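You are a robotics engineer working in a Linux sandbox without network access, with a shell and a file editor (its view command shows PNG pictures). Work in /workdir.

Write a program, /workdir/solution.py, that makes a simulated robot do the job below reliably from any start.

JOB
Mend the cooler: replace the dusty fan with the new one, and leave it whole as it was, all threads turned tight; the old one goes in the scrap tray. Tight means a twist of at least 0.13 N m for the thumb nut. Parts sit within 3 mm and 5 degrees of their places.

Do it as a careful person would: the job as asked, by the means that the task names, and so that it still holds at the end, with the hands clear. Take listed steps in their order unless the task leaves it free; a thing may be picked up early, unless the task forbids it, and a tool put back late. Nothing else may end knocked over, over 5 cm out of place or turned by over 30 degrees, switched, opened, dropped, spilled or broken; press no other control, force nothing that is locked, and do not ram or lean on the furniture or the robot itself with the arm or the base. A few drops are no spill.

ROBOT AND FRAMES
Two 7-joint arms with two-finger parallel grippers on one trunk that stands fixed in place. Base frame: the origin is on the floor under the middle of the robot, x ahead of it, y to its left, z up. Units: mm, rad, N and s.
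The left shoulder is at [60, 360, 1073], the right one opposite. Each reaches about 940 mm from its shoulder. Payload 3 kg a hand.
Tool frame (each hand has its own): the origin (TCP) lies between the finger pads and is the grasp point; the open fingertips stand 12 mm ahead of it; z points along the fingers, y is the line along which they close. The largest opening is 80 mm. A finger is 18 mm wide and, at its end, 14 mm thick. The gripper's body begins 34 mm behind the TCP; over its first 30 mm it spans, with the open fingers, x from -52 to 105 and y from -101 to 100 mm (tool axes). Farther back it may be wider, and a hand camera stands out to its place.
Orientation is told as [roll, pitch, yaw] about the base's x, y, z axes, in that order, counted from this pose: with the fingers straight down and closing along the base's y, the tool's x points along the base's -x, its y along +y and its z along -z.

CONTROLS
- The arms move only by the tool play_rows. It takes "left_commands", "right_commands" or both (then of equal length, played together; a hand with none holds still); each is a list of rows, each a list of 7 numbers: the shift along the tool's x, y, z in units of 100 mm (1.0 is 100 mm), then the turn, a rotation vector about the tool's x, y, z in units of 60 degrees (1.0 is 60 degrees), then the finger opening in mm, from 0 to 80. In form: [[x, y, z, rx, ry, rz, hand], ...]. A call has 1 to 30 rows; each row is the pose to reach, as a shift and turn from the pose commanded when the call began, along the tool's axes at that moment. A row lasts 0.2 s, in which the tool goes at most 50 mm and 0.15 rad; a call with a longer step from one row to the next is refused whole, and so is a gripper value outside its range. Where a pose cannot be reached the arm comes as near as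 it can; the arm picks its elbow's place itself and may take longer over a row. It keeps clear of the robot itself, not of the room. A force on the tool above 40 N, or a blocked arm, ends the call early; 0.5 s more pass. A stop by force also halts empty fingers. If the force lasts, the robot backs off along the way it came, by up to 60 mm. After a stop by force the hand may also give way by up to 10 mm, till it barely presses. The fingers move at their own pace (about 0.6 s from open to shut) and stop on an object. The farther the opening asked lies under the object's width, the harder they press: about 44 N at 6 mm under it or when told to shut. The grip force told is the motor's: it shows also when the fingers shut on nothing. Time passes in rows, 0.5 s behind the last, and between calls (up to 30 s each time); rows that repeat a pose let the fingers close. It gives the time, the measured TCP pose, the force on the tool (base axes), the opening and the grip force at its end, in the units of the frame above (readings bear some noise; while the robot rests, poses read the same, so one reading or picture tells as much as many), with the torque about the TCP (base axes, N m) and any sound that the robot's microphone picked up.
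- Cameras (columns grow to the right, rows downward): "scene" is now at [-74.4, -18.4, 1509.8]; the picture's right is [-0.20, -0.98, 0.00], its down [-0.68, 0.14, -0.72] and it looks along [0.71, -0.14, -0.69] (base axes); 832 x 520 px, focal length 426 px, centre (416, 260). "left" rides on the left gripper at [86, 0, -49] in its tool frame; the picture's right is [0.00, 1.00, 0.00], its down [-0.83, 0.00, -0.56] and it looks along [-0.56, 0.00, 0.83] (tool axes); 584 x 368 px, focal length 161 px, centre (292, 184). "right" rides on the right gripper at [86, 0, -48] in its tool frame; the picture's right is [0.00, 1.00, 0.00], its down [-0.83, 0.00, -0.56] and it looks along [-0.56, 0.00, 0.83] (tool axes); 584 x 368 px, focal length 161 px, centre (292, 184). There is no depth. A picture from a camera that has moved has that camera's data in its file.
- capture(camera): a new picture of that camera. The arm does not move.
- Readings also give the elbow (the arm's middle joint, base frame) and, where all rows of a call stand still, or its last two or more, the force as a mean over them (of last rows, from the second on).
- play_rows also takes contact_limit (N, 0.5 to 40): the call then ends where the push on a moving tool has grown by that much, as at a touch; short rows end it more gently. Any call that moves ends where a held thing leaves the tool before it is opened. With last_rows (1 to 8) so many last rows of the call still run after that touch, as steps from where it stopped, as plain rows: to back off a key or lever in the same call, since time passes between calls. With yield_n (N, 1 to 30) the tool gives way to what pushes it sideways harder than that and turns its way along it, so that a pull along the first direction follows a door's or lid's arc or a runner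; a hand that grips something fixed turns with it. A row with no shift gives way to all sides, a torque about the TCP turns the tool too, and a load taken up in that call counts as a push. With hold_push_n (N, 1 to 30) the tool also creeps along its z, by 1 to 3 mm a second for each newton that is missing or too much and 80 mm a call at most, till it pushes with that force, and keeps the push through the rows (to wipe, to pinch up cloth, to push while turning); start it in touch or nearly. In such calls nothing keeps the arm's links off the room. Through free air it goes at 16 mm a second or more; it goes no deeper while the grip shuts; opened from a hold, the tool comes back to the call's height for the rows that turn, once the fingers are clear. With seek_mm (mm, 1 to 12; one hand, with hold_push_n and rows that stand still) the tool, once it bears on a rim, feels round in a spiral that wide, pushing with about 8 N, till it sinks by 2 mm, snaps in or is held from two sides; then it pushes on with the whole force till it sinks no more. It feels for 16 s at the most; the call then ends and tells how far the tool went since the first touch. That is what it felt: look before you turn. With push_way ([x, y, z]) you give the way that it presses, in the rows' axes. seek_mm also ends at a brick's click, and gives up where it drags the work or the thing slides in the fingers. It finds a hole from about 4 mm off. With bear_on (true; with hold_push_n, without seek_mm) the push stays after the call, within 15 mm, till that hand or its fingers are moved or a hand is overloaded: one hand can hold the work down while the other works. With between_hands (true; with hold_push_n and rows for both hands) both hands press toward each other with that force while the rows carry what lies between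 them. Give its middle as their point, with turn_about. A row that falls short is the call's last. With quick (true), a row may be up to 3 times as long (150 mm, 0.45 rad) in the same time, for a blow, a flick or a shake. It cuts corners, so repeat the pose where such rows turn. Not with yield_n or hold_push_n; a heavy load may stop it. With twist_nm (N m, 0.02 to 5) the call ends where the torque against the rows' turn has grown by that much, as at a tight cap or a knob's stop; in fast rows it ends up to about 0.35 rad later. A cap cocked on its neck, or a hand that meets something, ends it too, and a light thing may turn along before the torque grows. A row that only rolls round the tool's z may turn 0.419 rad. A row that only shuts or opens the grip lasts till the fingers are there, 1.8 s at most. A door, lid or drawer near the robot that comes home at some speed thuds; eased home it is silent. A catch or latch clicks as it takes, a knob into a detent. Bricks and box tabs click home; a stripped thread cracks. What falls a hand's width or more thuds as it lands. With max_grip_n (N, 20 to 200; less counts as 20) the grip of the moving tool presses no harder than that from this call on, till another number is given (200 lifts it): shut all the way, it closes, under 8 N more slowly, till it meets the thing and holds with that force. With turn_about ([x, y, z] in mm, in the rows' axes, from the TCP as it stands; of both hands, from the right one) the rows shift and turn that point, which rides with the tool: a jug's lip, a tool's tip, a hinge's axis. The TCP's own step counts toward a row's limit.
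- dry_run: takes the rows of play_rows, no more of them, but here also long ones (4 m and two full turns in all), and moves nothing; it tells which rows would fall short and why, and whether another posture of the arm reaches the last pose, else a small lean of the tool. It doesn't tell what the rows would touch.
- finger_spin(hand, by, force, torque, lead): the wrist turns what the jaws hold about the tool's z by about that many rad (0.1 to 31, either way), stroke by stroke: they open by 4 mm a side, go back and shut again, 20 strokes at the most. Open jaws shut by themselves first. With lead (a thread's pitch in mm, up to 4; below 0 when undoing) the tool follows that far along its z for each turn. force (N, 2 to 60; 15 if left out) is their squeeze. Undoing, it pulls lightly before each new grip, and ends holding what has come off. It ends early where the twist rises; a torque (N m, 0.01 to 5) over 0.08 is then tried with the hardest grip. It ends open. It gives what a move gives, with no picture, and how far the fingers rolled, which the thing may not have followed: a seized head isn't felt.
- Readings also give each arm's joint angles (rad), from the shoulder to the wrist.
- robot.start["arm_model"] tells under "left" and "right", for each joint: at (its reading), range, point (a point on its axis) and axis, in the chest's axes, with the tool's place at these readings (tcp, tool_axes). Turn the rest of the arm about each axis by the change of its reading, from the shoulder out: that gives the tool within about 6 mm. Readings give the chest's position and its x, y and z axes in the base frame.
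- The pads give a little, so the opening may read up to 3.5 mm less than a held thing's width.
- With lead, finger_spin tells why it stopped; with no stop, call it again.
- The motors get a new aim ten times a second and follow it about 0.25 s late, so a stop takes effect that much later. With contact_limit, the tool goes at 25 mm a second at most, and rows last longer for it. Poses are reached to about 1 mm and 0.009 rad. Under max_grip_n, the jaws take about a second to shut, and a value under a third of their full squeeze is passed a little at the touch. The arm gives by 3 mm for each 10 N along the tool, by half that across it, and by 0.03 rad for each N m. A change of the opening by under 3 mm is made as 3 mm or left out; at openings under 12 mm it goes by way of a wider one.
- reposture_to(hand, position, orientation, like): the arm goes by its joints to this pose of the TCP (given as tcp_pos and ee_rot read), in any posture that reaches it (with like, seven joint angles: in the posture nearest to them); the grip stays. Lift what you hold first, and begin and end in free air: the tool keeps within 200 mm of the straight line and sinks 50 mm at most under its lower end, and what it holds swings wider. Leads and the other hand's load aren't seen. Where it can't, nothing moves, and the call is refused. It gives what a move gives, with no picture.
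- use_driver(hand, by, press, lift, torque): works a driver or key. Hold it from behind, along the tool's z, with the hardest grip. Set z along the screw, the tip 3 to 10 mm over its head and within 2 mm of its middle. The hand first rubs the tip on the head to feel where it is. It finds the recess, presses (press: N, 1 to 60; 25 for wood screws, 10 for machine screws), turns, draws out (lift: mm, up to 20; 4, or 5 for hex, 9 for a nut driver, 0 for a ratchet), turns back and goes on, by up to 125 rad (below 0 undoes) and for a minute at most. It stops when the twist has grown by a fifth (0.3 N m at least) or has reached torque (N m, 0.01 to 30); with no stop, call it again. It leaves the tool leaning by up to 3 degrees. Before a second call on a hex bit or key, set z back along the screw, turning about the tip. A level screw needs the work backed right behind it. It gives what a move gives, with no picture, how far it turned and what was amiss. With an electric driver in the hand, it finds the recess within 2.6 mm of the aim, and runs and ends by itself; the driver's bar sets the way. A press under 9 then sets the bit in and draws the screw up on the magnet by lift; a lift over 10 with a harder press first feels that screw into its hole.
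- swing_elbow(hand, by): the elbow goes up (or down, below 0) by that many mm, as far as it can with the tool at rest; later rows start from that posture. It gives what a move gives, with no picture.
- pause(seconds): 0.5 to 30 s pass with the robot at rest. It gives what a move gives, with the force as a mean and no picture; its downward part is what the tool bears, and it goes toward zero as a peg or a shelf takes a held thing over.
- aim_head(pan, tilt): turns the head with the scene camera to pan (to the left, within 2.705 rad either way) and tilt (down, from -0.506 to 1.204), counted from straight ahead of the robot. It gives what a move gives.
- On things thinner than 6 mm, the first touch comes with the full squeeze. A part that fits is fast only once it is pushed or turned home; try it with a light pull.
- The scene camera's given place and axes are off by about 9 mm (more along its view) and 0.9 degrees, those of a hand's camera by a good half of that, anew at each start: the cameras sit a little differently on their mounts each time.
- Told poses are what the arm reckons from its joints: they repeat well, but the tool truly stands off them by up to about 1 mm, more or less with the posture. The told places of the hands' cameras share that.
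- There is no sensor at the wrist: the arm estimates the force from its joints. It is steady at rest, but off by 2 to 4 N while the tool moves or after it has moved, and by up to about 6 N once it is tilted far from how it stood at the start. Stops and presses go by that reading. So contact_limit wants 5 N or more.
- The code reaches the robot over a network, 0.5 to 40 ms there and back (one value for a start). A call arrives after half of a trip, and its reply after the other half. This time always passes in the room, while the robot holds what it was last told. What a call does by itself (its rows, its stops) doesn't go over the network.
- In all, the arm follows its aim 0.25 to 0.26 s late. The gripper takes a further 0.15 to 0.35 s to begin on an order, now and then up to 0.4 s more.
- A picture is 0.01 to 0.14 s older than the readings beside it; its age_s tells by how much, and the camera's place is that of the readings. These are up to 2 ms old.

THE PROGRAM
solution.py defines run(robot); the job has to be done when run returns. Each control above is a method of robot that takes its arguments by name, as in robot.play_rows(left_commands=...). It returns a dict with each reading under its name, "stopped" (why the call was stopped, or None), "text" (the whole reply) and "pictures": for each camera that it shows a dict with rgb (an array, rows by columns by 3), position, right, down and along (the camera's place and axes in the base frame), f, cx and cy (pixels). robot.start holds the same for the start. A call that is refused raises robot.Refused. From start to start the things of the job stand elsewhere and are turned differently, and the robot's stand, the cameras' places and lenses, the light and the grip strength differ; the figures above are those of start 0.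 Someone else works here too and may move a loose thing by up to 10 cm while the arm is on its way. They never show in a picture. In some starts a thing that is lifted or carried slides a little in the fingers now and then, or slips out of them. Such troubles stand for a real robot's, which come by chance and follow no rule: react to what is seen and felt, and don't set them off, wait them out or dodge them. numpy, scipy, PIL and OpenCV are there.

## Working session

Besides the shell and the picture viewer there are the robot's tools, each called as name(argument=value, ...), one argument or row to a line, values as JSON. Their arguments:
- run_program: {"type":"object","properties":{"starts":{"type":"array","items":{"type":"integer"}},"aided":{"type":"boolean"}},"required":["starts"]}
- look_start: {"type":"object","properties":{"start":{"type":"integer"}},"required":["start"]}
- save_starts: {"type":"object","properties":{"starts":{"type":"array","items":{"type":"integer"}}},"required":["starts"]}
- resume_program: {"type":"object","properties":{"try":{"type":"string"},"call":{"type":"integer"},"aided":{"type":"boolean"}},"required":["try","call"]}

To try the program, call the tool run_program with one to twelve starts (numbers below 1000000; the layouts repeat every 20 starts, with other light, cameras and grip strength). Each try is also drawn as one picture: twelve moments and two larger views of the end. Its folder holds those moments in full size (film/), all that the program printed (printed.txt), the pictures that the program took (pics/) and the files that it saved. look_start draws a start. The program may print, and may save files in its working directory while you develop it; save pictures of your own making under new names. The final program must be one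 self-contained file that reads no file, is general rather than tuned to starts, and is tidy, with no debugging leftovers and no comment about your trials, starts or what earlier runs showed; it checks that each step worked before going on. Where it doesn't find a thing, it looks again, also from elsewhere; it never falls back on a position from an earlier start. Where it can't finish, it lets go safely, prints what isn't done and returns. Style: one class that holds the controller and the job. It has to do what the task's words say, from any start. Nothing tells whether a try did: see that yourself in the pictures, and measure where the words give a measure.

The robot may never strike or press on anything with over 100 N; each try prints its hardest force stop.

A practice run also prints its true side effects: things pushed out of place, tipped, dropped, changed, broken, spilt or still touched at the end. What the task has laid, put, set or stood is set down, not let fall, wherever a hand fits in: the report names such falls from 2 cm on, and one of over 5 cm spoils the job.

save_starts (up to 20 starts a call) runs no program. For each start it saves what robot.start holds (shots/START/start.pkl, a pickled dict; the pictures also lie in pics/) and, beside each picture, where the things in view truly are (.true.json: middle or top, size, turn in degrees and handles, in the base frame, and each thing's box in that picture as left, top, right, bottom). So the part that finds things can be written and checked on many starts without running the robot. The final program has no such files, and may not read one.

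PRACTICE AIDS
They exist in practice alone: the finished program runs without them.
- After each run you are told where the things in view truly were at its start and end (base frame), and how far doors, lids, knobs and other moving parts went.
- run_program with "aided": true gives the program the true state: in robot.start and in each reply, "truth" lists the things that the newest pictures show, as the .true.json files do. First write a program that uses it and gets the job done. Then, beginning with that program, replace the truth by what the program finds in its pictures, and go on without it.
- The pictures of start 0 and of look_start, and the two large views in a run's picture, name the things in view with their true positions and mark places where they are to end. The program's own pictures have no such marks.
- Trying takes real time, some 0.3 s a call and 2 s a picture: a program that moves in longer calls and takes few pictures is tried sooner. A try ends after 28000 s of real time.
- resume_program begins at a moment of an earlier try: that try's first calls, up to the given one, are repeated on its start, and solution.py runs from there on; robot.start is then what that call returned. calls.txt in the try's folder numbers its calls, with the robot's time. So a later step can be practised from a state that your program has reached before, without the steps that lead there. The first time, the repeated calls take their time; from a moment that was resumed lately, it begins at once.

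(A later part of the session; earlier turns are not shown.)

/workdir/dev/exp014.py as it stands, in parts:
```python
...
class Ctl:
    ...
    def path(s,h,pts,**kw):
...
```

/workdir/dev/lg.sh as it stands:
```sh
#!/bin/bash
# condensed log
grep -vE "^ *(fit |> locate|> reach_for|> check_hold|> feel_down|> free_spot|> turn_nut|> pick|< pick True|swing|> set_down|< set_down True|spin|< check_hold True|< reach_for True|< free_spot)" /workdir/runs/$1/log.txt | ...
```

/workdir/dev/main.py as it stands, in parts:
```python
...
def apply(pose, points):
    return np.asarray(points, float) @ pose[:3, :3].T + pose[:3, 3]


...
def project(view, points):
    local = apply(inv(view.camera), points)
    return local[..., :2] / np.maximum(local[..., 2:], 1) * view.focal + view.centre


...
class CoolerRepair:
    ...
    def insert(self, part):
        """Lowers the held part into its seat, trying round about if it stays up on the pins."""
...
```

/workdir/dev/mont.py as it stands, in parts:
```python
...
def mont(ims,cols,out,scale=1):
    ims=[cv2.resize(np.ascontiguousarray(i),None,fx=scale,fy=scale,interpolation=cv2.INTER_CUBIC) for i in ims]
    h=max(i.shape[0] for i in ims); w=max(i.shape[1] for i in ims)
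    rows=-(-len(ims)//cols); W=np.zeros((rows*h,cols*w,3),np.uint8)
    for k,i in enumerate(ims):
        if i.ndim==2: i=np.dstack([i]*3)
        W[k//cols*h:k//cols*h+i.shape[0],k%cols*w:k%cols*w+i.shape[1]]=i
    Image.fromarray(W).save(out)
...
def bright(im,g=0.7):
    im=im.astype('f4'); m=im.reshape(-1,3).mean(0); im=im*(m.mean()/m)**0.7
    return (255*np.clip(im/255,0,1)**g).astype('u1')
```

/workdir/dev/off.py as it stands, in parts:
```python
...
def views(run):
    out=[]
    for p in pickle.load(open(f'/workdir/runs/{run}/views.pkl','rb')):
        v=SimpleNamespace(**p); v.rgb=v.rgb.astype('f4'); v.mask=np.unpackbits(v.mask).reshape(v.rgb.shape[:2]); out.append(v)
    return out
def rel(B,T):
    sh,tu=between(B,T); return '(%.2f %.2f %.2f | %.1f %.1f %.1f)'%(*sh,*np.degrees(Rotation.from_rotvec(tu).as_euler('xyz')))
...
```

run_program(
  starts=[19,39,2,9,12,16,17,18,3,8,6,0],
  aided=true,
)

```text
start 19: the program ran to its end; ended at 533 s after 288 calls; force stops 0; side effects: none; picture: runs/028_start19/film.png
truly, at the start (base frame, mm): new fan middle [698.0, 60.0, 746.0], turned 24.0 degrees; copper heat pipe middle [548.0, -181.0, 762.0], turned -90.0 degrees; clamp bar middle [540.0, -128.0, 777.0], turned -90.0 degrees; thumb nut middle [540.0, -98.0, 781.0], turned -90.0 degrees; thumb nut middle [540.0, -158.0, 781.0], turned -90.0 degrees; dusty fan middle [504.0, -222.0, 760.0], turned -90.0 degrees; scrap tray top [547.0, -395.0, 744.0], turned -90.0 degrees; plug block middle [537.0, 215.0, 750.0], turned -82.0 degrees; rubber foot middle [467.0, 215.0, 746.0], turned -81.0 degrees; rubber foot middle [407.0, 215.0, 746.0], turned -95.0 degrees; battery cover middle [487.0, 295.0, 750.0], turned 2.0 degrees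; scrap tray middle [547.0, -395.0, 751.0], turned -90.0 degrees; battery cell middle [395.0, 400.0, 753.0], turned -180.0 degrees; leaflet middle [759.0, -262.0, 873.0], turned -83.0 degrees
truly, at the end (base frame, mm): new fan middle [769.0, 55.0, 746.0], turned 4.0 degrees; copper heat pipe middle [418.0, -31.0, 748.0], turned -91.0 degrees; clamp bar middle [611.0, 2.0, 746.0], turned -90.0 degrees; thumb nut middle [540.0, -18.0, 746.0], turned 79.0 degrees; thumb nut middle [381.0, -157.0, 746.0], turned 90.0 degrees; dusty fan middle [547.0, -395.0, 750.0], turned -90.0 degrees; scrap tray top [547.0, -395.0, 744.0], turned -90.0 degrees; scrap tray middle [547.0, -395.0, 751.0], turned -90.0 degrees; battery cell middle [395.0, 400.0, 753.0], turned -180.0 degrees; leaflet middle [759.0, -262.0, 873.0], turned -83.0 degrees; protection board middle [442.0, 500.0, 753.0], turned -90.0 degrees; cell holder middle [403.0, 500.0, 745.0], turned -90.0 degrees; battery cover middle [487.0, 295.0, 750.0], turned 2.0 degrees; rubber foot middle [407.0, 215.0, 746.0], turned -95.0 degrees; rubber foot middle [467.0, 215.0, 746.0], turned -81.0 degrees; plug block middle [537.0, 215.0, 750.0], turned -82.0 degrees
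Stopped: the new fan is not in sight. Not done: fit the new fan; fit the heat pipe; fit the clamp bar; tighten the right thumb nut; tighten the left thumb nut; check the whole.

start 39: the program ran to its end; ended at 711 s after 449 calls; force stops 0; side effects: none; picture: runs/028_start39/film.png
truly, at the start (base frame, mm): new fan middle [698.0, 60.0, 746.0], turned 24.0 degrees; copper heat pipe middle [548.0, -181.0, 762.0], turned -90.0 degrees; clamp bar middle [540.0, -128.0, 777.0], turned -90.0 degrees; thumb nut middle [540.0, -98.0, 781.0], turned -90.0 degrees; thumb nut middle [540.0, -158.0, 781.0], turned -90.0 degrees; dusty fan middle [504.0, -222.0, 760.0], turned -90.0 degrees; scrap tray top [547.0, -395.0, 744.0], turned -90.0 degrees; rubber foot middle [467.0, 215.0, 746.0], turned -81.0 degrees; plug block middle [537.0, 215.0, 750.0], turned -82.0 degrees; rubber foot middle [407.0, 215.0, 746.0], turned -95.0 degrees; scrap tray middle [547.0, -395.0, 751.0], turned -90.0 degrees; battery cover middle [487.0, 295.0, 750.0], turned 2.0 degrees; leaflet middle [759.0, -263.0, 873.0], turned -83.0 degrees
truly, at the end (base frame, mm): new fan middle [380.0, -259.0, 746.0], turned -94.0 degrees; copper heat pipe middle [427.0, -20.0, 748.0], turned -90.0 degrees; clamp bar middle [610.0, 2.0, 746.0], turned -90.0 degrees; thumb nut middle [540.0, -18.0, 746.0], turned 89.0 degrees; thumb nut middle [380.0, -157.0, 746.0], turned 92.0 degrees; dusty fan middle [547.0, -396.0, 750.0], turned -89.0 degrees; scrap tray top [547.0, -395.0, 744.0], turned -90.0 degrees; scrap tray middle [547.0, -395.0, 751.0], turned -90.0 degrees; battery cell middle [395.0, 400.0, 753.0], turned 180.0 degrees; leaflet middle [758.0, -273.0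, 873.0], turned -81.0 degrees; protection board middle [442.0, 500.0, 753.0], turned -90.0 degrees; cell holder middle [403.0, 500.0, 745.0], turned -90.0 degrees; battery cover middle [487.0, 295.0, 750.0], turned 2.0 degrees; rubber foot middle [407.0, 215.0, 746.0], turned -95.0 degrees; rubber foot middle [467.0, 215.0, 746.0], turned -81.0 degrees; plug block middle [537.0, 215.0, 750.0], turned -82.0 degrees
Stopped: the new fan would not go into its place. Not done: fit the new fan; fit the heat pipe; fit the clamp bar; tighten the right thumb nut; tighten the left thumb nut; check the whole.

start 2: the program ran to its end; ended at 1000 s after 558 calls; force stops 0; side effects: none; picture: runs/028_start2/film.png
truly, at the start (base frame, mm): new fan middle [432.0, -89.0, 746.0], turned 96.0 degrees; copper heat pipe middle [598.0, -131.0, 762.0], turned -90.0 degrees; clamp bar middle [590.0, -78.0, 777.0], turned -90.0 degrees; thumb nut middle [590.0, -48.0, 781.0], turned -90.0 degrees; thumb nut middle [590.0, -108.0, 781.0], turned -90.0 degrees; dusty fan middle [554.0, -172.0, 760.0], turned -90.0 degrees; scrap tray top [597.0, -345.0, 744.0], turned -90.0 degrees; scrap tray middle [597.0, -345.0, 751.0], turned -90.0 degrees; plug block middle [587.0, 265.0, 750.0], turned -82.0 degrees; rubber foot middle [517.0, 265.0, 746.0], turned -81.0 degrees; leaflet middle [794.0, -213.0, 873.0], turned -83.0 degrees; rubber foot middle [457.0, 265.0, 746.0], turned -95.0 degrees; battery cover middle [537.0, 345.0, 750.0], turned 2.0 degrees
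truly, at the end (base frame, mm): new fan middle [554.0, -172.0, 760.0], turned -90.0 degrees; copper heat pipe middle [598.0, -131.0, 762.0], turned -90.0 degrees; clamp bar middle [591.0, -78.0, 777.0], turned -90.0 degrees; thumb nut middle [590.0, -48.0, 781.0], turned 60.0 degrees; thumb nut middle [590.0, -108.0, 781.0], turned 49.0 degrees; dusty fan middle [598.0, -345.0, 750.0], turned -90.0 degrees; scrap tray top [597.0, -345.0, 744.0], turned -90.0 degrees; scrap tray middle [597.0, -345.0, 751.0], turned -90.0 degrees; battery cell middle [445.0, 450.0, 753.0], turned -180.0 degrees; battery cover middle [537.0, 345.0, 750.0], turned 2.0 degrees; rubber foot middle [457.0, 265.0, 746.0], turned -95.0 degrees; protection board middle [492.0, 550.0, 753.0], turned -90.0 degrees; cell holder middle [453.0, 550.0, 745.0], turned -90.0 degrees; leaflet middle [794.0, -213.0, 873.0], turned -83.0 degrees; rubber foot middle [517.0, 265.0, 746.0], turned -81.0 degrees; plug block middle [587.0, 265.0, 750.0], turned -82.0 degrees
Done: the cooler has its new fan and the dusty one lies in the scrap tray.

start 9: the program ran to its end; ended at 966 s after 516 calls; force stops 0; side effects: none; picture: runs/028_start9/film.png
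truly, at the start (base frame, mm): new fan middle [566.0, 160.0, 746.0], turned 110.0 degrees; copper heat pipe middle [598.0, -131.0, 762.0], turned -90.0 degrees; clamp bar middle [590.0, -78.0, 777.0], turned -90.0 degrees; thumb nut middle [590.0, -48.0, 781.0], turned -90.0 degrees; thumb nut middle [590.0, -108.0, 781.0], turned -90.0 degrees; dusty fan middle [554.0, -172.0, 760.0], turned -90.0 degrees; scrap tray top [597.0, -345.0, 744.0], turned -90.0 degrees; plug block middle [587.0, 265.0, 750.0], turned -82.0 degrees; rubber foot middle [517.0, 265.0, 746.0], turned -81.0 degrees; battery cover middle [537.0, 345.0, 750.0], turned 2.0 degrees; rubber foot middle [457.0, 265.0, 746.0], turned -95.0 degrees; scrap tray middle [597.0, -345.0, 751.0], turned -90.0 degrees; leaflet middle [792.0, -128.0, 873.0], turned -86.0 degrees
truly, at the end (base frame, mm): new fan middle [554.0, -171.0, 760.0], turned -90.0 degrees; copper heat pipe middle [599.0, -131.0, 762.0], turned -90.0 degrees; clamp bar middle [590.0, -77.0, 777.0], turned -90.0 degrees; thumb nut middle [590.0, -48.0, 781.0], turned 61.0 degrees; thumb nut middle [590.0, -108.0, 781.0], turned 37.0 degrees; dusty fan middle [598.0, -345.0, 750.0], turned -89.0 degrees; scrap tray top [597.0, -345.0, 744.0], turned -90.0 degrees; scrap tray middle [597.0, -345.0, 751.0], turned -90.0 degrees; battery cell middle [445.0, 450.0, 753.0], turned -180.0 degrees; battery cover middle [537.0, 345.0, 750.0], turned 2.0 degrees; rubber foot middle [457.0, 265.0, 746.0], turned -95.0 degrees; protection board middle [492.0, 550.0, 753.0], turned -90.0 degrees; cell holder middle [453.0, 550.0, 745.0], turned -90.0 degrees; rubber foot middle [517.0, 265.0, 746.0], turned -81.0 degrees; leaflet middle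 [792.0, -128.0, 873.0], turned -86.0 degrees; plug block middle [587.0, 265.0, 750.0], turned -82.0 degrees
Done: the cooler has its new fan and the dusty one lies in the scrap tray.

start 12: the program ran to its end; ended at 958 s after 510 calls; force stops 0; side effects: none; picture: runs/028_start12/film.png
truly, at the start (base frame, mm): new fan middle [650.0, 72.0, 746.0], turned 109.0 degrees; copper heat pipe middle [548.0, -131.0, 762.0], turned -90.0 degrees; clamp bar middle [540.0, -78.0, 777.0], turned -90.0 degrees; thumb nut middle [540.0, -48.0, 781.0], turned -90.0 degrees; thumb nut middle [540.0, -108.0, 781.0], turned -90.0 degrees; dusty fan middle [504.0, -172.0, 760.0], turned -90.0 degrees; scrap tray top [547.0, -345.0, 744.0], turned -90.0 degrees; scrap tray middle [547.0, -345.0, 751.0], turned -90.0 degrees; leaflet middle [827.0, -244.0, 873.0], turned -97.0 degrees; plug block middle [537.0, 265.0, 750.0], turned -82.0 degrees; rubber foot middle [467.0, 265.0, 746.0], turned -81.0 degrees; battery cover middle [487.0, 345.0, 750.0], turned 2.0 degrees; rubber foot middle [407.0, 265.0, 746.0], turned -95.0 degrees
truly, at the end (base frame, mm): new fan middle [504.0, -172.0, 760.0], turned -90.0 degrees; copper heat pipe middle [548.0, -131.0, 762.0], turned -90.0 degrees; clamp bar middle [540.0, -77.0, 777.0], turned -90.0 degrees; thumb nut middle [540.0, -48.0, 781.0], turned 40.0 degrees; thumb nut middle [540.0, -108.0, 781.0], turned 43.0 degrees; dusty fan middle [548.0, -346.0, 750.0], turned -90.0 degrees; scrap tray top [547.0, -345.0, 744.0], turned -90.0 degrees; scrap tray middle [547.0, -345.0, 751.0], turned -90.0 degrees; battery cell middle [395.0, 450.0, 753.0], turned 180.0 degrees; battery cover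 middle [487.0, 345.0, 750.0], turned 2.0 degrees; rubber foot middle [407.0, 265.0, 746.0], turned -95.0 degrees; protection board middle [442.0, 550.0, 753.0], turned -90.0 degrees; rubber foot middle [467.0, 265.0, 746.0], turned -81.0 degrees; cell holder middle [403.0, 550.0, 745.0], turned -90.0 degrees; plug block middle [537.0, 265.0, 750.0], turned -82.0 degrees; leaflet middle [827.0, -244.0, 873.0], turned -97.0 degrees
Done: the cooler has its new fan and the dusty one lies in the scrap tray.

start 16: the program ran to its end; ended at 1160 s after 535 calls; force stops 0; side effects: none; picture: runs/028_start16/film.png
truly, at the start (base frame, mm): new fan middle [601.0, 78.0, 746.0], turned -48.0 degrees; copper heat pipe middle [648.0, -181.0, 762.0], turned -90.0 degrees; clamp bar middle [640.0, -128.0, 777.0], turned -90.0 degrees; thumb nut middle [640.0, -98.0, 781.0], turned -90.0 degrees; thumb nut middle [640.0, -158.0, 781.0], turned -90.0 degrees; dusty fan middle [604.0, -222.0, 760.0], turned -90.0 degrees; scrap tray top [647.0, -395.0, 744.0], turned -90.0 degrees; rubber foot middle [507.0, 215.0, 746.0], turned -95.0 degrees; scrap tray middle [647.0, -395.0, 751.0], turned -90.0 degrees; rubber foot middle [567.0, 215.0, 746.0], turned -81.0 degrees; plug block middle [637.0, 215.0, 750.0], turned -82.0 degrees; battery cover middle [587.0, 295.0, 750.0], turned 2.0 degrees; leaflet middle [875.0, -227.0, 873.0], turned -89.0 degrees; battery cell middle [495.0, 400.0, 753.0], turned 180.0 degrees
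truly, at the end (base frame, mm): new fan middle [604.0, -222.0, 760.0], turned -90.0 degrees; copper heat pipe middle [648.0, -181.0, 762.0], turned -90.0 degrees; clamp bar middle [640.0, -128.0, 777.0], turned -90.0 degrees; thumb nut middle [640.0, -98.0, 781.0], turned 38.0 degrees; thumb nut middle [640.0, -158.0, 781.0], turned 56.0 degrees; dusty fan middle [648.0, -396.0, 750.0], turned -90.0 degrees; scrap tray top [647.0, -395.0, 744.0], turned -90.0 degrees; battery cell middle [495.0, 400.0, 753.0], turned 180.0 degrees; scrap tray middle [647.0, -395.0, 751.0], turned -90.0 degrees; cell holder middle [503.0, 500.0, 745.0], turned -90.0 degrees; protection board middle [542.0, 500.0, 753.0], turned -90.0 degrees; battery cover middle [587.0, 295.0, 750.0], turned 2.0 degrees; rubber foot middle [507.0, 215.0, 746.0], turned -95.0 degrees; rubber foot middle [567.0, 215.0, 746.0], turned -81.0 degrees; leaflet middle [875.0, -227.0, 873.0], turned -89.0 degrees; plug block middle [637.0, 215.0, 750.0], turned -82.0 degrees
Done: the cooler has its new fan and the dusty one lies in the scrap tray.

start 17: the program ran to its end; ended at 519 s after 229 calls; force stops 0; side effects: none; picture: runs/028_start17/film.png
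truly, at the start (base frame, mm): new fan middle [609.0, 125.0, 746.0], turned -27.0 degrees; copper heat pipe middle [648.0, -131.0, 762.0], turned -90.0 degrees; clamp bar middle [640.0, -78.0, 777.0], turned -90.0 degrees; thumb nut middle [640.0, -48.0, 781.0], turned -90.0 degrees; thumb nut middle [640.0, -108.0, 781.0], turned -90.0 degrees; dusty fan middle [604.0, -172.0, 760.0], turned -90.0 degrees; scrap tray top [647.0, -345.0, 744.0], turned -90.0 degrees; rubber foot middle [507.0, 265.0, 746.0], turned -95.0 degrees; scrap tray middle [647.0, -345.0, 751.0], turned -90.0 degrees; rubber foot middle [567.0, 265.0, 746.0], turned -81.0 degrees; plug block middle [637.0, 265.0, 750.0], turned -82.0 degrees; battery cover middle [587.0, 345.0, 750.0], turned 2.0 degrees
truly, at the end (base frame, mm): new fan middle [609.0, 125.0, 746.0], turned -27.0 degrees; copper heat pipe middle [671.0, -133.0, 761.0], turned -94.0 degrees; clamp bar middle [490.0, -27.0, 746.0], turned -91.0 degrees; thumb nut middle [640.0, 33.0, 746.0], turned 85.0 degrees; thumb nut middle [480.0, -108.0, 746.0], turned 82.0 degrees; dusty fan middle [604.0, -172.0, 760.0], turned -91.0 degrees; scrap tray top [647.0, -345.0, 744.0], turned -90.0 degrees; scrap tray middle [647.0, -345.0, 751.0], turned -90.0 degrees; battery cell middle [495.0, 450.0, 753.0], turned -180.0 degrees; rubber foot middle [507.0, 265.0, 746.0], turned -95.0 degrees; battery cover middle [587.0, 345.0, 750.0], turned 2.0 degrees; cell holder middle [503.0, 550.0, 745.0], turned -90.0 degrees; protection board middle [542.0, 550.0, 753.0], turned -90.0 degrees; rubber foot middle [567.0, 265.0, 746.0], turned -81.0 degrees; plug block middle [637.0, 265.0, 750.0], turned -82.0 degrees
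Stopped: the heat pipe is not in sight. Not done: take off the heat pipe; put the dusty fan in the scrap tray; fit the new fan; fit the heat pipe; fit the clamp bar; tighten the right thumb nut; tighten the left thumb nut; check the whole.

start 18: the program ran to its end; ended at 953 s after 501 calls; force stops 0; side effects: none; picture: runs/028_start18/film.png
truly, at the start (base frame, mm): new fan middle [525.0, 8.0, 746.0], turned -138.0 degrees; copper heat pipe middle [548.0, -181.0, 762.0], turned -90.0 degrees; clamp bar middle [540.0, -128.0, 777.0], turned -90.0 degrees; thumb nut middle [540.0, -98.0, 781.0], turned -90.0 degrees; thumb nut middle [540.0, -158.0, 781.0], turned -90.0 degrees; dusty fan middle [504.0, -222.0, 760.0], turned -90.0 degrees; scrap tray top [547.0, -395.0, 744.0], turned -90.0 degrees; scrap tray middle [547.0, -395.0, 751.0], turned -90.0 degrees; rubber foot middle [407.0, 215.0, 746.0], turned -95.0 degrees; rubber foot middle [467.0, 215.0, 746.0], turned -81.0 degrees; plug block middle [537.0, 215.0, 750.0], turned -82.0 degrees; battery cover middle [487.0, 295.0, 750.0], turned 2.0 degrees
truly, at the end (base frame, mm): new fan middle [504.0, -222.0, 760.0], turned -90.0 degrees; copper heat pipe middle [548.0, -181.0, 762.0], turned -90.0 degrees; clamp bar middle [541.0, -128.0, 777.0], turned -90.0 degrees; thumb nut middle [540.0, -98.0, 781.0], turned 47.0 degrees; thumb nut middle [540.0, -158.0, 781.0], turned 44.0 degrees; dusty fan middle [548.0, -395.0, 750.0], turned -90.0 degrees; scrap tray top [547.0, -395.0, 744.0], turned -90.0 degrees; scrap tray middle [547.0, -395.0, 751.0], turned -90.0 degrees; battery cell middle [395.0, 400.0, 753.0], turned -180.0 degrees; protection board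 middle [442.0, 500.0, 753.0], turned -90.0 degrees; cell holder middle [403.0, 500.0, 745.0], turned -90.0 degrees; battery cover middle [487.0, 295.0, 750.0], turned 2.0 degrees; rubber foot middle [407.0, 215.0, 746.0], turned -95.0 degrees; rubber foot middle [467.0, 215.0, 746.0], turned -81.0 degrees; plug block middle [537.0, 215.0, 750.0], turned -82.0 degrees; leaflet middle [804.0, -143.0, 873.0], turned -99.0 degrees
Done: the cooler has its new fan and the dusty one lies in the scrap tray.

start 3: the program ran to its end; ended at 1296 s after 531 calls; force stops 0; side effects: none; picture: runs/028_start3/film.png
truly, at the start (base frame, mm): new fan middle [538.0, 3.0, 746.0], turned -32.0 degrees; copper heat pipe middle [698.0, -131.0, 762.0], turned -90.0 degrees; clamp bar middle [690.0, -78.0, 777.0], turned -90.0 degrees; thumb nut middle [690.0, -48.0, 781.0], turned -90.0 degrees; thumb nut middle [690.0, -108.0, 781.0], turned -90.0 degrees; dusty fan middle [654.0, -172.0, 760.0], turned -90.0 degrees; scrap tray top [697.0, -345.0, 744.0], turned -90.0 degrees; scrap tray middle [697.0, -345.0, 751.0], turned -90.0 degrees; rubber foot middle [557.0, 265.0, 746.0], turned -95.0 degrees; rubber foot middle [617.0, 265.0, 746.0], turned -81.0 degrees; plug block middle [687.0, 265.0, 750.0], turned -82.0 degrees; battery cover middle [637.0, 345.0, 750.0], turned 2.0 degrees; battery cell middle [545.0, 450.0, 753.0], turned -180.0 degrees
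truly, at the end (base frame, mm): new fan middle [654.0, -172.0, 760.0], turned -90.0 degrees; copper heat pipe middle [698.0, -130.0, 762.0], turned -90.0 degrees; clamp bar middle [691.0, -78.0, 777.0], turned -90.0 degrees; thumb nut middle [690.0, -48.0, 781.0], turned -172.0 degrees; thumb nut middle [690.0, -108.0, 781.0], turned 157.0 degrees; dusty fan middle [698.0, -345.0, 750.0], turned -90.0 degrees; scrap tray top [697.0, -345.0, 744.0], turned -90.0 degrees; battery cell middle [545.0, 450.0, 753.0], turned -180.0 degrees; scrap tray middle [697.0, -345.0, 751.0], turned -90.0 degrees; rubber foot middle [557.0, 265.0, 746.0], turned -95.0 degrees; cell holder middle [553.0, 550.0, 745.0], turned -90.0 degrees; battery cover middle [637.0, 345.0, 750.0], turned 2.0 degrees; protection board middle [592.0, 550.0, 753.0], turned -90.0 degrees; rubber foot middle [617.0, 265.0, 746.0], turned -81.0 degrees
Done: the cooler has its new fan and the dusty one lies in the scrap tray.

start 8: the program ran to its end; ended at 966 s after 521 calls; force stops 0; side effects: none; picture: runs/028_start8/film.png
truly, at the start (base frame, mm): new fan middle [702.0, 131.0, 746.0], turned 84.0 degrees; copper heat pipe middle [698.0, -131.0, 762.0], turned -90.0 degrees; clamp bar middle [690.0, -78.0, 777.0], turned -90.0 degrees; thumb nut middle [690.0, -48.0, 781.0], turned -90.0 degrees; thumb nut middle [690.0, -108.0, 781.0], turned -90.0 degrees; dusty fan middle [654.0, -172.0, 760.0], turned -90.0 degrees; scrap tray top [697.0, -345.0, 744.0], turned -90.0 degrees; rubber foot middle [557.0, 265.0, 746.0], turned -95.0 degrees; rubber foot middle [617.0, 265.0, 746.0], turned -81.0 degrees; plug block middle [687.0, 265.0, 750.0], turned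 -82.0 degrees; scrap tray middle [697.0, -345.0, 751.0], turned -90.0 degrees; battery cover middle [637.0, 345.0, 750.0], turned 2.0 degrees
truly, at the end (base frame, mm): new fan middle [654.0, -172.0, 760.0], turned -90.0 degrees; copper heat pipe middle [698.0, -130.0, 762.0], turned -90.0 degrees; clamp bar middle [690.0, -77.0, 777.0], turned -90.0 degrees; thumb nut middle [690.0, -48.0, 781.0], turned 53.0 degrees; thumb nut middle [690.0, -108.0, 781.0], turned 56.0 degrees; dusty fan middle [697.0, -345.0, 750.0], turned -90.0 degrees; scrap tray top [697.0, -345.0, 744.0], turned -90.0 degrees; battery cell middle [545.0, 450.0, 753.0], turned -180.0 degrees; scrap tray middle [697.0, -345.0, 751.0], turned -90.0 degrees; rubber foot middle [557.0, 265.0, 746.0], turned -95.0 degrees; cell holder middle [553.0, 550.0, 745.0], turned -90.0 degrees; battery cover middle [637.0, 345.0, 750.0], turned 2.0 degrees; protection board middle [592.0, 550.0, 753.0], turned -90.0 degrees; rubber foot middle [617.0, 265.0, 746.0], turned -81.0 degrees
Done: the cooler has its new fan and the dusty one lies in the scrap tray.

start 6: the program ran to its end; ended at 944 s after 507 calls; force stops 0; side effects: none; picture: runs/028_start6/film.png
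truly, at the start (base frame, mm): new fan middle [495.0, 115.0, 746.0], turned -76.0 degrees; copper heat pipe middle [598.0, -131.0, 762.0], turned -90.0 degrees; clamp bar middle [590.0, -78.0, 777.0], turned -90.0 degrees; thumb nut middle [590.0, -48.0, 781.0], turned -90.0 degrees; thumb nut middle [590.0, -108.0, 781.0], turned -90.0 degrees; dusty fan middle [554.0, -172.0, 760.0], turned -90.0 degrees; scrap tray top [597.0, -345.0, 744.0], turned -90.0 degrees; scrap tray middle [597.0, -345.0, 751.0], turned -90.0 degrees; rubber foot middle [457.0, 265.0, 746.0], turned -95.0 degrees; rubber foot middle [517.0, 265.0, 746.0], turned -81.0 degrees; plug block middle [587.0, 265.0, 750.0], turned -82.0 degrees; leaflet middle [832.0, -111.0, 873.0], turned -84.0 degrees
truly, at the end (base frame, mm): new fan middle [554.0, -172.0, 760.0], turned -90.0 degrees; copper heat pipe middle [598.0, -131.0, 762.0], turned -90.0 degrees; clamp bar middle [590.0, -78.0, 777.0], turned -90.0 degrees; thumb nut middle [590.0, -48.0, 781.0], turned 61.0 degrees; thumb nut middle [590.0, -108.0, 781.0], turned 53.0 degrees; dusty fan middle [599.0, -346.0, 750.0], turned -90.0 degrees; scrap tray top [597.0, -345.0, 744.0], turned -90.0 degrees; scrap tray middle [597.0, -345.0, 751.0], turned -90.0 degrees; battery cell middle [445.0, 450.0, 753.0], turned 180.0 degrees; battery cover middle [537.0, 345.0, 750.0], turned 2.0 degrees; rubber foot middle [457.0, 265.0, 746.0], turned -95.0 degrees; protection board middle [492.0, 550.0, 753.0], turned -90.0 degrees; cell holder middle [453.0, 550.0, 745.0], turned -90.0 degrees; rubber foot middle [517.0, 265.0, 746.0], turned -81.0 degrees; plug block middle [587.0, 265.0, 750.0], turned -82.0 degrees; leaflet middle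 [832.0, -111.0, 873.0], turned -84.0 degrees
Done: the cooler has its new fan and the dusty one lies in the scrap tray.

start 0: the program ran to its end; ended at 936 s after 492 calls; force stops 1, the hardest at 40 N; side effects: none; picture: runs/028_start0/film.png
truly, at the start (base frame, mm): new fan middle [717.0, 61.0, 746.0], turned 139.0 degrees; copper heat pipe middle [798.0, -131.0, 762.0], turned -90.0 degrees; clamp bar middle [790.0, -78.0, 777.0], turned -90.0 degrees; thumb nut middle [790.0, -48.0, 781.0], turned -90.0 degrees; thumb nut middle [790.0, -108.0, 781.0], turned -90.0 degrees; dusty fan middle [754.0, -172.0, 760.0], turned -90.0 degrees; scrap tray top [797.0, -345.0, 744.0], turned -90.0 degrees; rubber foot middle [657.0, 265.0, 746.0], turned -95.0 degrees; rubber foot middle [717.0, 265.0, 746.0], turned -81.0 degrees; plug block middle [787.0, 265.0, 750.0], turned -82.0 degrees; scrap tray middle [797.0, -345.0, 751.0], turned -90.0 degrees; battery cover middle [737.0, 345.0, 750.0], turned 2.0 degrees; battery cell middle [645.0, 450.0, 753.0], turned -180.0 degrees
truly, at the end (base frame, mm): new fan middle [754.0, -171.0, 760.0], turned -89.0 degrees; copper heat pipe middle [798.0, -131.0, 762.0], turned -90.0 degrees; clamp bar middle [790.0, -78.0, 777.0], turned -90.0 degrees; thumb nut middle [790.0, -48.0, 781.0], turned 43.0 degrees; thumb nut middle [790.0, -108.0, 781.0], turned 140.0 degrees; dusty fan middle [797.0, -346.0, 750.0], turned -90.0 degrees; scrap tray top [797.0, -345.0, 744.0], turned -90.0 degrees; battery cell middle [645.0, 450.0, 753.0], turned -180.0 degrees; scrap tray middle [797.0, -345.0, 751.0], turned -90.0 degrees; rubber foot middle [657.0, 265.0, 746.0], turned -95.0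 degrees; cell holder middle [653.0, 550.0, 745.0], turned -90.0 degrees
Done: the cooler has its new fan and the dusty one lies in the scrap tray.
```

```bash
cd /workdir && dev/lg.sh 028_start19 200 | awk '/put_on new fan/{on=1} on' | head -60
```

```text
> put_on new fan t=447
< locate  ('(154.0 186.3 2.5 | -0.4 -3.2 -156.4)', [([157.1, 187.9, 5.3], 114.0, 0)])
!! route back 40 depth 25 (64.2 128.6 70.0 | 0.0 0.0 20.8) (147.5 183.3 70.0 | 0.4 3.2 23.6)
< pick False 
!! route back 0 depth 25 (147.5 183.3 70.0 | -0.0 3.2 23.6) (186.4 199.4 72.5 | 0.0 0.0 23.5)
!! route back 120 depth 0 (186.5 199.3 72.6 | -0.0 0.0 23.5) (60.6 126.4 70.0 | 0.0 0.0 23.5)
> hunt new fan view [0] t=475
< hunt  ('(229.6 182.6 -0.1 | 0.2 -0.1 94.1)', [([228.1, 182.9, 5.3], 94.0, 0)])
!! route back 20 depth 0 (83.3 81.7 70.0 | 0.0 0.0 -0.0) (98.4 112.9 70.0 | 0.0 0.0 -0.0)
> hunt new fan view [1] t=486
> withdraw t=528
END t 532.6 cpu 25.538776095 calls 288 pics 66 elbow y -373.0
```

```bash
cd /workdir && dev/lg.sh 028_start39 200 | awk '/put_on new fan/{on=1} on' | head -90
```

```text
> put_on new fan t=436
< locate  ('(155.7 186.6 1.5 | -2.2 -4.1 -154.4)', [([158.5, 188.1, 6.4], 114.0, 0)])
!! route back 20 depth 31 (52.3 119.9 70.0 | 0.0 -0.0 23.3) (149.7 183.1 70.0 | 2.2 4.1 25.6)
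< pick False 
!! route back 40 depth 31 (149.8 183.2 70.0 | 0.0 4.1 25.7) (60.3 117.0 72.2 | 0.0 0.0 25.3)
< locate  ('(155.2 184.8 2.2 | -1.7 -4.3 -153.1)', [([159.5, 187.1, 6.4], 115.0, 0)])
!! route back 40 depth 33 (56.0 120.8 70.0 | -0.0 -0.0 25.3) (149.3 181.3 70.0 | 1.7 4.3 26.9)
< pick False 
!! route back 40 depth 33 (149.3 181.4 70.0 | -0.0 4.4 26.9) (103.9 122.6 72.5 | 0.0 0.0 -0.0)
< locate  ('(161.2 186.6 -1.1 | 0.0 -0.4 -159.0)', [([160.5, 186.1, 6.4], 116.0, 0)])
!! route back 40 depth 25 (96.2 145.5 70.0 | 0.0 0.0 -0.1) (153.8 183.7 70.0 | -0.0 0.4 21.0)
< pick False 
!! route back 40 depth 25 (153.8 183.7 70.0 | 0.0 0.4 21.0) (65.7 115.8 72.1 | 0.0 0.0 20.6)
< locate  ('(155.0 183.6 2.6 | -1.5 -4.3 -152.6)', [([159.5, 186.1, 6.4], 116.0, 0)])
!! short 285 (-39.6 -161.8 310.4 | 0.0 0.0 -0.0) (-42.4 -160.0 309.4 | 0.0 -0.2 -0.3) [0.401, -0.298, -0.23, 2.447, -0.08, 0.983, 0.23]
< pick False 
!! short 299 (-139.1 528.2 340.4 | 0.0 0.0 -0.0) (-141.6 526.7 337.8 | -0.1 -0.3 -0.0) [0.12, -0.689, -0.213, 2.677, -0.147, 1.14, 0.016]
< locate  ('(152.2 181.3 2.0 | -1.3 -4.0 -151.3)', [([155.5, 183.1, 6.4], 118.0, 0)])
!! route back 20 depth 36 (48.7 114.1 70.0 | 0.0 0.0 27.7) (146.3 177.7 70.0 | 1.3 4.0 28.7)
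< pick False 
!! route back 40 depth 36 (146.3 177.6 70.0 | 0.0 4.0 28.6) (100.8 119.6 71.9 | 0.0 0.0 -0.0)
< locate  ('(154.4 182.2 0.7 | 1.5 -5.1 -154.3)', [([155.5, 183.1, 6.4], 118.0, 0)])
!! route back 40 depth 38 (93.2 142.4 70.0 | -0.0 -0.0 -0.1) (155.6 183.4 70.0 | 5.1 1.5 115.9)
< pick False 
!! route back 20 depth 38 (155.6 183.4 70.0 | -0.0 1.5 115.9) (59.4 115.2 73.8 | 0.0 0.0 25.9)
< locate  ('(152.6 181.5 2.1 | -1.7 -4.4 -151.1)', [([156.5, 183.1, 6.4], 118.0, 0)])
!! route back 20 depth 37 (55.2 118.6 70.0 | -0.0 -0.0 25.9) (146.9 177.8 70.0 | 1.7 4.4 28.9)
< pick False 
!! route back 40 depth 37 (146.9 177.7 70.0 | -0.0 4.4 28.9) (101.1 119.7 72.1 | 0.0 0.0 -0.0)
< locate  ('(155.7 182.7 0.4 | 1.6 -4.7 -154.1)', [([156.5, 183.1, 6.4], 118.0, 0)])
!! route back 20 depth 32 (93.4 142.4 70.0 | 0.0 -0.0 -0.0) (149.7 180.4 70.0 | -1.6 4.7 25.9)
< pick False 
!! route back 0 depth 32 (149.8 180.4 70.0 | 0.0 4.7 25.9) (134.1 228.3 70.7 | 0.0 0.0 116.1)
!! route back 60 depth 0 (134.1 228.3 70.7 | 0.0 0.0 116.1) (55.6 117.8 70.0 | 0.0 0.0 116.1)
> hunt new fan view [0] t=603
< hunt  ('(156.6 183.1 -0.4 | -0.0 0.2 118.3)', [([156.5, 183.1, 6.4], 118.0, 0)])
!! route back 40 depth 0 (55.6 117.9 70.0 | 0.0 0.0 116.1) (129.0 234.2 70.0 | 0.0 0.0 118.3)
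!! route back 40 depth 0 (129.0 234.1 70.0 | 0.0 0.0 118.4) (52.9 123.6 70.0 | 0.0 0.0 118.3)
< locate  ('(156.6 183.3 -0.5 | 0.5 0.5 118.1)', [([156.5, 183.1, 6.4], 118.0, 0)])
!! route back 40 depth 22 (52.9 123.6 70.0 | 0.0 0.0 118.4) (152.9 190.6 70.0 | 0.5 0.5 118.1)
> insert new fan t=618
!! route back 60 depth 39 (152.9 190.6 22.4 | 0.0 0.4 118.1) (-28.3 -94.0 28.7 | 0.0 0.0 0.0)
!! call 387 stopped in row 26 (right hand): the held thing left the tool; the commanded pose is now the measured one
< insert False 
> lay_aside new fan t=624
> hunt new fan view [0] t=630
< hunt  ('(4.8 -1.9 -0.0 | -0.0 -0.0 -95.0)', [([-26.5, -40.9, 34.4], 10.0, 30)])
> hunt new fan view [1] t=669
< hunt  ('(-35.1 -42.5 26.1 | -0.0 -0.2 -2.7)', [([-32.5, -41.9, 28.4], -3.0, 15)])
< locate  ('(-32.2 -41.9 22.5 | 3.1 -13.1 -3.5)', [([-32.5, -41.9, 28.4], -3.0, 15)])
> lay_aside new fan t=698
> check_slide new fan t=702
< check_slide  held z 15.2
< feel_down 2.35 ('(-152.8 -130.0 17.5 | 0.0 0.2 -3.8)', [0.0, 0.3, -0.1], 53.0)
> withdraw t=707
END t 710.8 cpu 31.974289780000003 calls 449 pics 89 elbow y -385.0
```

```bash
cd /workdir && dev/lg.sh 028_start17 200 | awk '/take_off heat/{on=1} on' | head -60; echo; dev/lg.sh 028_start0 200 | grep -B8 -A8 '!! call'
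```

```text
> take_off heat pipe t=368
< locate  ('(0.5 -0.2 14.2 | 0.3 -1.0 -0.3)', [([8.3, -53.2, 21.5], 0.0, 0)])
> lay_aside heat pipe t=389
!! call 170 stopped in row 6 (right hand): the held thing left the tool; the commanded pose is now the measured one
< set_down False 
> hunt heat pipe view [0] t=395
< hunt  ('(61.2 -15.6 -0.0 | -0.1 0.1 -17.0)', [([31.3, -55.2, 20.5], -4.0, 74)])
> hunt heat pipe view [1] t=449
> withdraw t=511
END t 519.3 cpu 63.267745192999996 calls 229 pics 53 elbow y -376.1

< insert True 
< locate  ('(-35.4 -94.1 13.6 | 0.0 0.4 0.1)', [([-35.0, -94.3, 19.6], 0.0, 0)])
> put_on heat pipe t=499
< locate  ('(-139.6 -199.4 -1.5 | -0.7 -0.4 -0.7)', [([-132.0, -252.3, 7.6], 0.0, 1)])
> insert heat pipe t=518
> check_slide heat pipe t=523
< check_slide  held z 20.9
< feel_down -2.24 ('(28.6 -25.7 32.7 | -0.3 -0.4 89.6)', [0.0, 0.0, 2.2], 8.6)
!! call 287 stopped in row 1 (right hand): the force on the tool passed its limit at 40 N (the readings are from after the stop); the commanded pose is now the measured one
< insert True 
< locate  ('(-0.4 -0.3 15.0 | 0.2 1.7 -0.1)', [([8.0, -53.3, 21.6], 0.0, 0)])
> put_on clamp bar t=538
< locate  ('(-149.9 -119.0 -0.4 | 0.3 0.0 -0.1)', [([-150.0, -119.3, 5.6], 0.0, 0)])
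> insert clamp bar t=557
> check_slide clamp bar t=560
< check_slide  held z 17.7
< feel_down 0.40 ('(-0.0 0.2 48.1 | 0.2 -0.1 89.6)', [-0.7, 1.7, 1.3], 5.0)
```

```bash
cd /workdir && ls runs/028_start17 runs/028_start17/pics | head -80 | tr '\n' ' '; grep -n "call 170" -B12 -A14 runs/028_start17/log.txt | cut -c1-170; sed -n 165,175p runs/028_start17/calls.txt | cut -c1-300; cat dev/off.py | head -50; cat dev/mont.py
```

```text
runs/028_start17: calls.txt film film.png log.txt pics printed.txt solution.py views.pkl  runs/028_start17/pics: 000_left.json 000_left.png 000_right.json 000_right.png 000_scene.json 000_scene.png 008_right.json 008_right.png 013_right.json 013_right.png 016_right.json 016_right.png 020_right.json 020_right.png 023_right.json 023_right.png 028_right.json 028_right.png 032_right.json 032_right.png 035_right.json 035_right.png 040_right.json 040_right.png 045_right.json 045_right.png 049_right.json 049_right.png 051_right.json 051_right.png 055_right.json 055_right.png 058_right.json 058_right.png 090_right.json 090_right.png 093_right.json 093_right.png 100_right.json 100_right.png 103_right.json 103_right.png 107_right.json 107_right.png 110_right.json 110_right.png 113_right.json 113_right.png 142_right.json 142_right.png 145_right.json 145_right.png 151_right.json 151_right.png 155_right.json 155_right.png 158_right.json 158_right.png 161_right.json 161_right.png 164_right.json 164_right.png 173_right.json 173_right.png 176_right.json 176_right.png 182_right.json 182_right.png 185_right.json 165-   < locate  ('(0.5 -0.2 14.2 | 0.3 -1.0 -0.3)', [([8.3, -53.2, 21.5], 0.0, 0)])
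166-   > pick heat pipe t=379
167-     > reach_for heat pipe -0.00 t=379
168-     < reach_for True ('right', '(27.1 -27.1 35.1 | 0.0 -0.6 89.7)')
169-     > check_hold heat pipe t=387
170-       fit [35] (0.3 0.2 14.6 | 0.1 0.0 -0.3) q 0.67 
171-     < check_hold True (8.5, 49.5, '(0.4 -0.2 14.6 | 0.1 0.0 -0.3)')
172-   < pick True 
173-   > lay_aside heat pipe t=389
174-     > free_spot heat pipe [0] t=389
175-     < free_spot (-180.0 -100.0 0.0 | 0.0 0.0 -0.3) 
176-     > set_down heat pipe (-180.0 -100.0 0.0 | 0.0 0.0 -0.3) t=389
177:       !! call 170 stopped in row 6 (right hand): the held thing left the tool; the commanded pose is now the measured one
178-     < set_down False 
179-   > locate heat pipe t=390
180-     fit [36, 37] (-35.7 -21.3 18.8 | 3.7 4.1 -3.5) q 0.09 
181-     fit [36, 37] (-51.2 -16.0 18.4 | 11.1 3.1 -3.3) q 0.12 
182-     fit [36, 37] (-48.0 -24.5 23.5 | 0.4 -4.5 1.2) q 0.14 
183-     fit [36, 37] (-48.9 -24.9 21.8 | -5.7 -4.7 -2.4) q 0.12 
184-     fit [36, 37] (-47.0 -26.3 26.1 | 4.5 0.0 0.2) q 0.14 
185-     fit [36, 37] (-50.7 -23.5 21.2 | 0.5 10.8 1.3) q 0.12 
186-     fit [36, 37] (-50.8 -16.7 19.2 | 11.1 5.0 -5.9) q 0.15 
187-     fit [36, 37] (-47.3 -27.0 25.1 | -1.9 -1.6 2.8) q 0.13 
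188-     > hunt heat pipe view [0] t=395
189-       fit [36] (13.9 42.5 -0.1 | -0.0 0.0 11.2) q 0.20 
190-       fit [36] (11.2 -99.8 0.0 | -0.0 0.0 166.4) q 0.20 
191-       fit [36] (10.9 -16.9 -0.1 | 0.1 0.1 10.2) q 0.19 
165 383.5 s play_rows
166 385.8 s play_rows
167 386.9 s play_rows
168 387.0 s capture
169 388.8 s play_rows
170 390.3 s play_rows
171 391.8 s play_rows
172 392.9 s play_rows
173 393.0 s capture
174 393.9 s play_rows
175 395.1 s play_rows
import sys,pickle; sys.path.insert(0,'/workdir/dev')
from main import *
import main
from mont import mont,bright
np.set_printoptions(suppress=True,precision=2,linewidth=200)
def views(run):
    out=[]
    for p in pickle.load(open(f'/workdir/runs/{run}/views.pkl','rb')):
        v=SimpleNamespace(**p); v.rgb=v.rgb.astype('f4'); v.mask=np.unpackbits(v.mask).reshape(v.rgb.shape[:2]); out.append(v)
    return out
def rel(B,T):
    sh,tu=between(B,T); return '(%.2f %.2f %.2f | %.1f %.1f %.1f)'%(*sh,*np.degrees(Rotation.from_rotvec(tu).as_euler('xyz')))
def overlay(view,S,pose,size=420,pad=10):
    e=trace(view,S,pose,2); uv=project(view,apply(pose,e.points)); c=(uv.min(0)+uv.max(0))/2; h=(uv.max(0)-uv.min(0)).max()/2+pad; z=size/2/h
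    M=np.array([[z,0,size/2-z*c[0]],[0,z,size/2-z*c[1]]]); im=(view.rgb/255)**.75*255*(.75+.25*view.mask[...,None]); im=cv2.warpAffine(im.astype('u1'),M,(size,size),flags=cv2.INTER_CUBIC)
    for q,p,a in zip(uv,e.pixels,e.across):
        col=(0,0,255) if norm(a)==0 else (0,255,0) if norm(q-p)<.8 else (255,0,255)
        cv2.circle(im,tuple((M@[*q,1]).round().astype(int).tolist()),1,col,-1)
    cv2.putText(im,'%.2f'%e.quality,(4,14),0,.5,(255,255,0),1); return im
class Fake:
    """replays old shots"""
    Refused=KeyError
    def __init__(s): s.start=pickle.load(open('/workdir/shots/1/start.pkl','rb'))
    def capture(s,camera): return {'pictures':{camera:s.p}}
def old(c,p):
    c.robot.p=p; c.reading=dict(c.reading); c.reading['right_tcp_pos']=p['tcp'][0]; c.reading['right_ee_rot']=Rotation.from_matrix(p['tcp'][1]@DOWN[:3,:3]).as_euler('xyz'); c.reading['right_width']=p.get('width',30); return c.look()
import re,glob
def locates(run):
    """(name, views, pose) for each locate of a run that ended"""
    V=views(run); out=[]; name=None
    for l in open(f'/workdir/runs/{run}/log.txt'):
        m=re.search(r'> locate (.*) t=',l)
        if m: name=m[1].replace('left ','').replace('right ','')
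        m=re.search(r'fit \[(\d+), (\d+)\]',l)
        if m: ids=[int(m[1]),int(m[2])]
        m=re.search(r"< locate  \('\((.*?)\)'",l)
        if m:
            x=[float(a) for a in m[1].replace('|','').split()]; B=V[ids[0]].board
            out.append(SimpleNamespace(run=run,name=name,ids=ids,views=[V[i] for i in ids],x=x,B=B,pose=B@frame(x[:3],Rotation.from_euler('xyz',x[3:],degrees=True).as_rotvec())))
    return out
def offsets(L,S,groups,reach=2):
    """mean outward offset (mm) and z offset of groups of points"""
    from scipy.optimize import least_squares
    rows=[]
    for l in L:
        for v in l.views:
            e=trace(v,S,l.pose,reach); n=np.c_[S[:,3:5],np.zeros(len(S))]
            d=lambda D: ((project(v,apply(l.pose,e.points+D))-project(v,apply(l.pose,e.points)))*e.across).sum(1)
            rows.append(np.c_[d(n),d(np.array([0,0,1.])),-misfit(v,e,l.pose),norm(e.across,axis=1)])
    R=np.array(rows)
import sys,pickle,numpy as np,cv2
from PIL import Image
def mont(ims,cols,out,scale=1):
    ims=[cv2.resize(np.ascontiguousarray(i),None,fx=scale,fy=scale,interpolation=cv2.INTER_CUBIC) for i in ims]
    h=max(i.shape[0] for i in ims); w=max(i.shape[1] for i in ims)
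    rows=-(-len(ims)//cols); W=np.zeros((rows*h,cols*w,3),np.uint8)
    for k,i in enumerate(ims):
        if i.ndim==2: i=np.dstack([i]*3)
        W[k//cols*h:k//cols*h+i.shape[0],k%cols*w:k%cols*w+i.shape[1]]=i
    Image.fromarray(W).save(out)
def ortho(p,z,x0,x1,y0,y1,res=0.25):
    xs=np.arange(x1,x0,-res); ys=np.arange(y1,y0,-res)
    X,Y=np.meshgrid(xs,ys,indexing='ij'); P=np.stack([X,Y,np.full_like(X,z)],-1)-p['position']
    d=P@p['along']; u=p['cx']+p['f']*(P@p['right'])/d; v=p['cy']+p['f']*(P@p['down'])/d
    return cv2.remap(p['rgb'],(u-.5).astype('f4'),(v-.5).astype('f4'),cv2.INTER_CUBIC)
def grid(im,x0,x1,y0,y1,res,step=10):
    im=im.copy()
    for x in range(int(np.ceil(x0/step))*step,int(x1)+1,step):
        r=int(round((x1-x)/res)); 
        if 0<=r<im.shape[0]: im[r,::4]=(0,255,0); cv2.putText(im,str(x),(2,r-2),0,0.4,(255,255,0),1)
    for y in range(int(np.ceil(y0/step))*step,int(y1)+1,step):
        c=int(round((y1-y)/res)); 
        if 0<=c<im.shape[1]: im[::4,c]=(0,255,0); cv2.putText(im,str(y),(c+1,10),0,0.35,(255,255,0),1)
    return im
def bright(im,g=0.7):
    im=im.astype('f4'); m=im.reshape(-1,3).mean(0); im=im*(m.mean()/m)**0.7
    return (255*np.clip(im/255,0,1)**g).astype('u1')
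```

View /workdir/runs/028_start17/film.png

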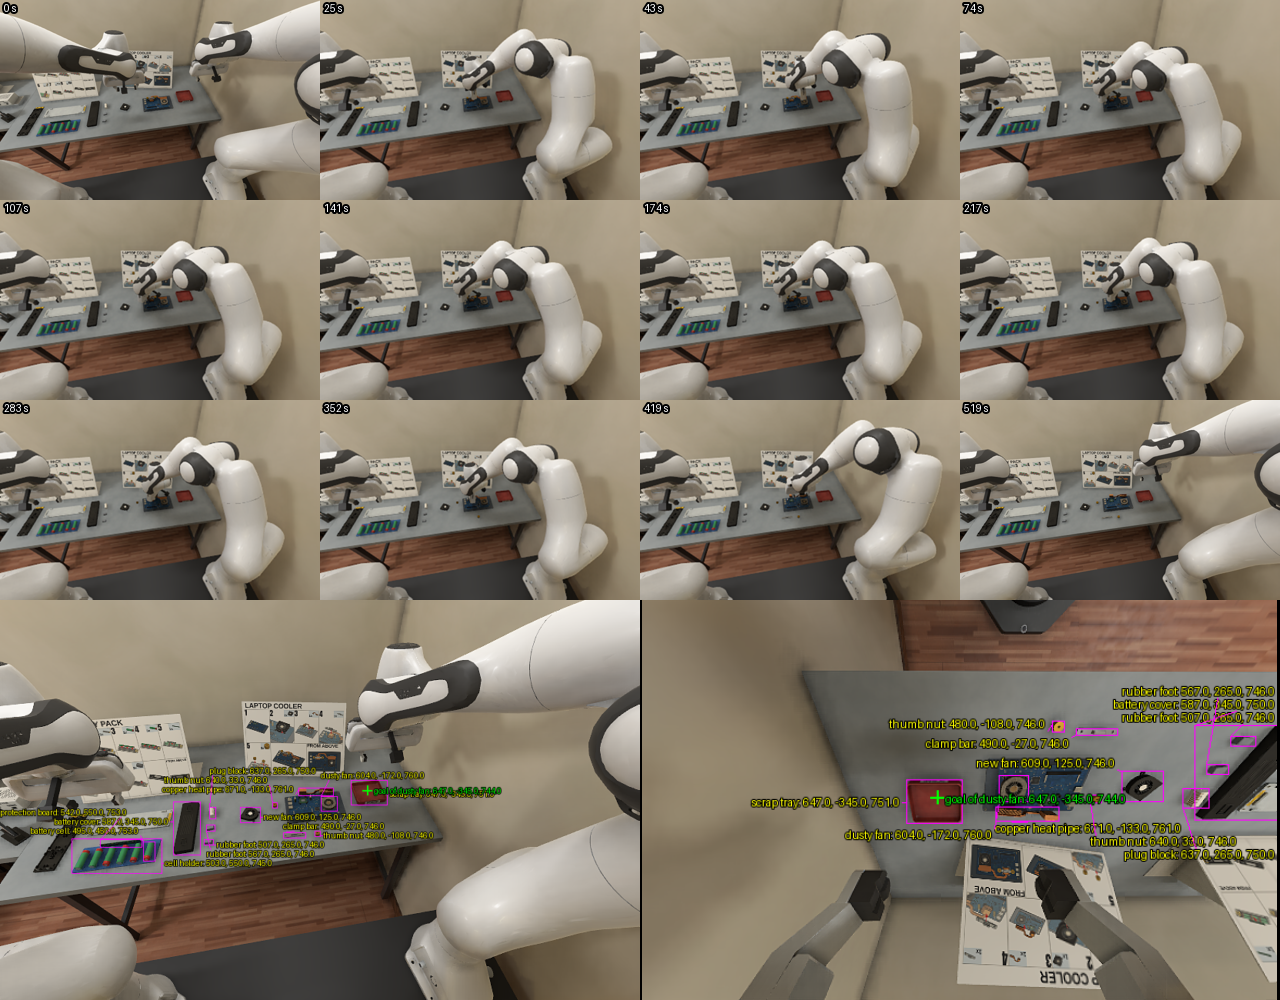

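```bash
cd /workdir && cat > /tmp/v1.py <<'EOF'
import sys; sys.path.insert(0,'/workdir/dev')
from off import *
V=views('028_start17')
ims=[]
for n in (35,36,37,38,40,45):
    v=V[n]; c=project(v,apply(v.board,(20,-55,15)))
    z=3; M=np.array([[z,0,300-z*c[0]],[0,z,220-z*c[1]]])
    im=cv2.warpAffine(bright(v.rgb.astype('u1')),M,(600,440),flags=cv2.INTER_CUBIC); cv2.putText(im,str(n)+rel(v.board,v.told),(4,14),0,.5,(255,255,0),1); ims.append(im)
mont(ims,2,'/workdir/v/p17.png')
print([t for t in V[38].truth if 'pipe' in t['name']])
EOF
python /tmp/v1.py
```

```text
[{'name': 'copper heat pipe', 'centre': [671.0, -133.0, 761.0], 'size': [136.0, 46.0, 16.0], 'yaw': -94.0, 'tilt': 74, 'foot_top_z': [733.0, 788.0]}]
```

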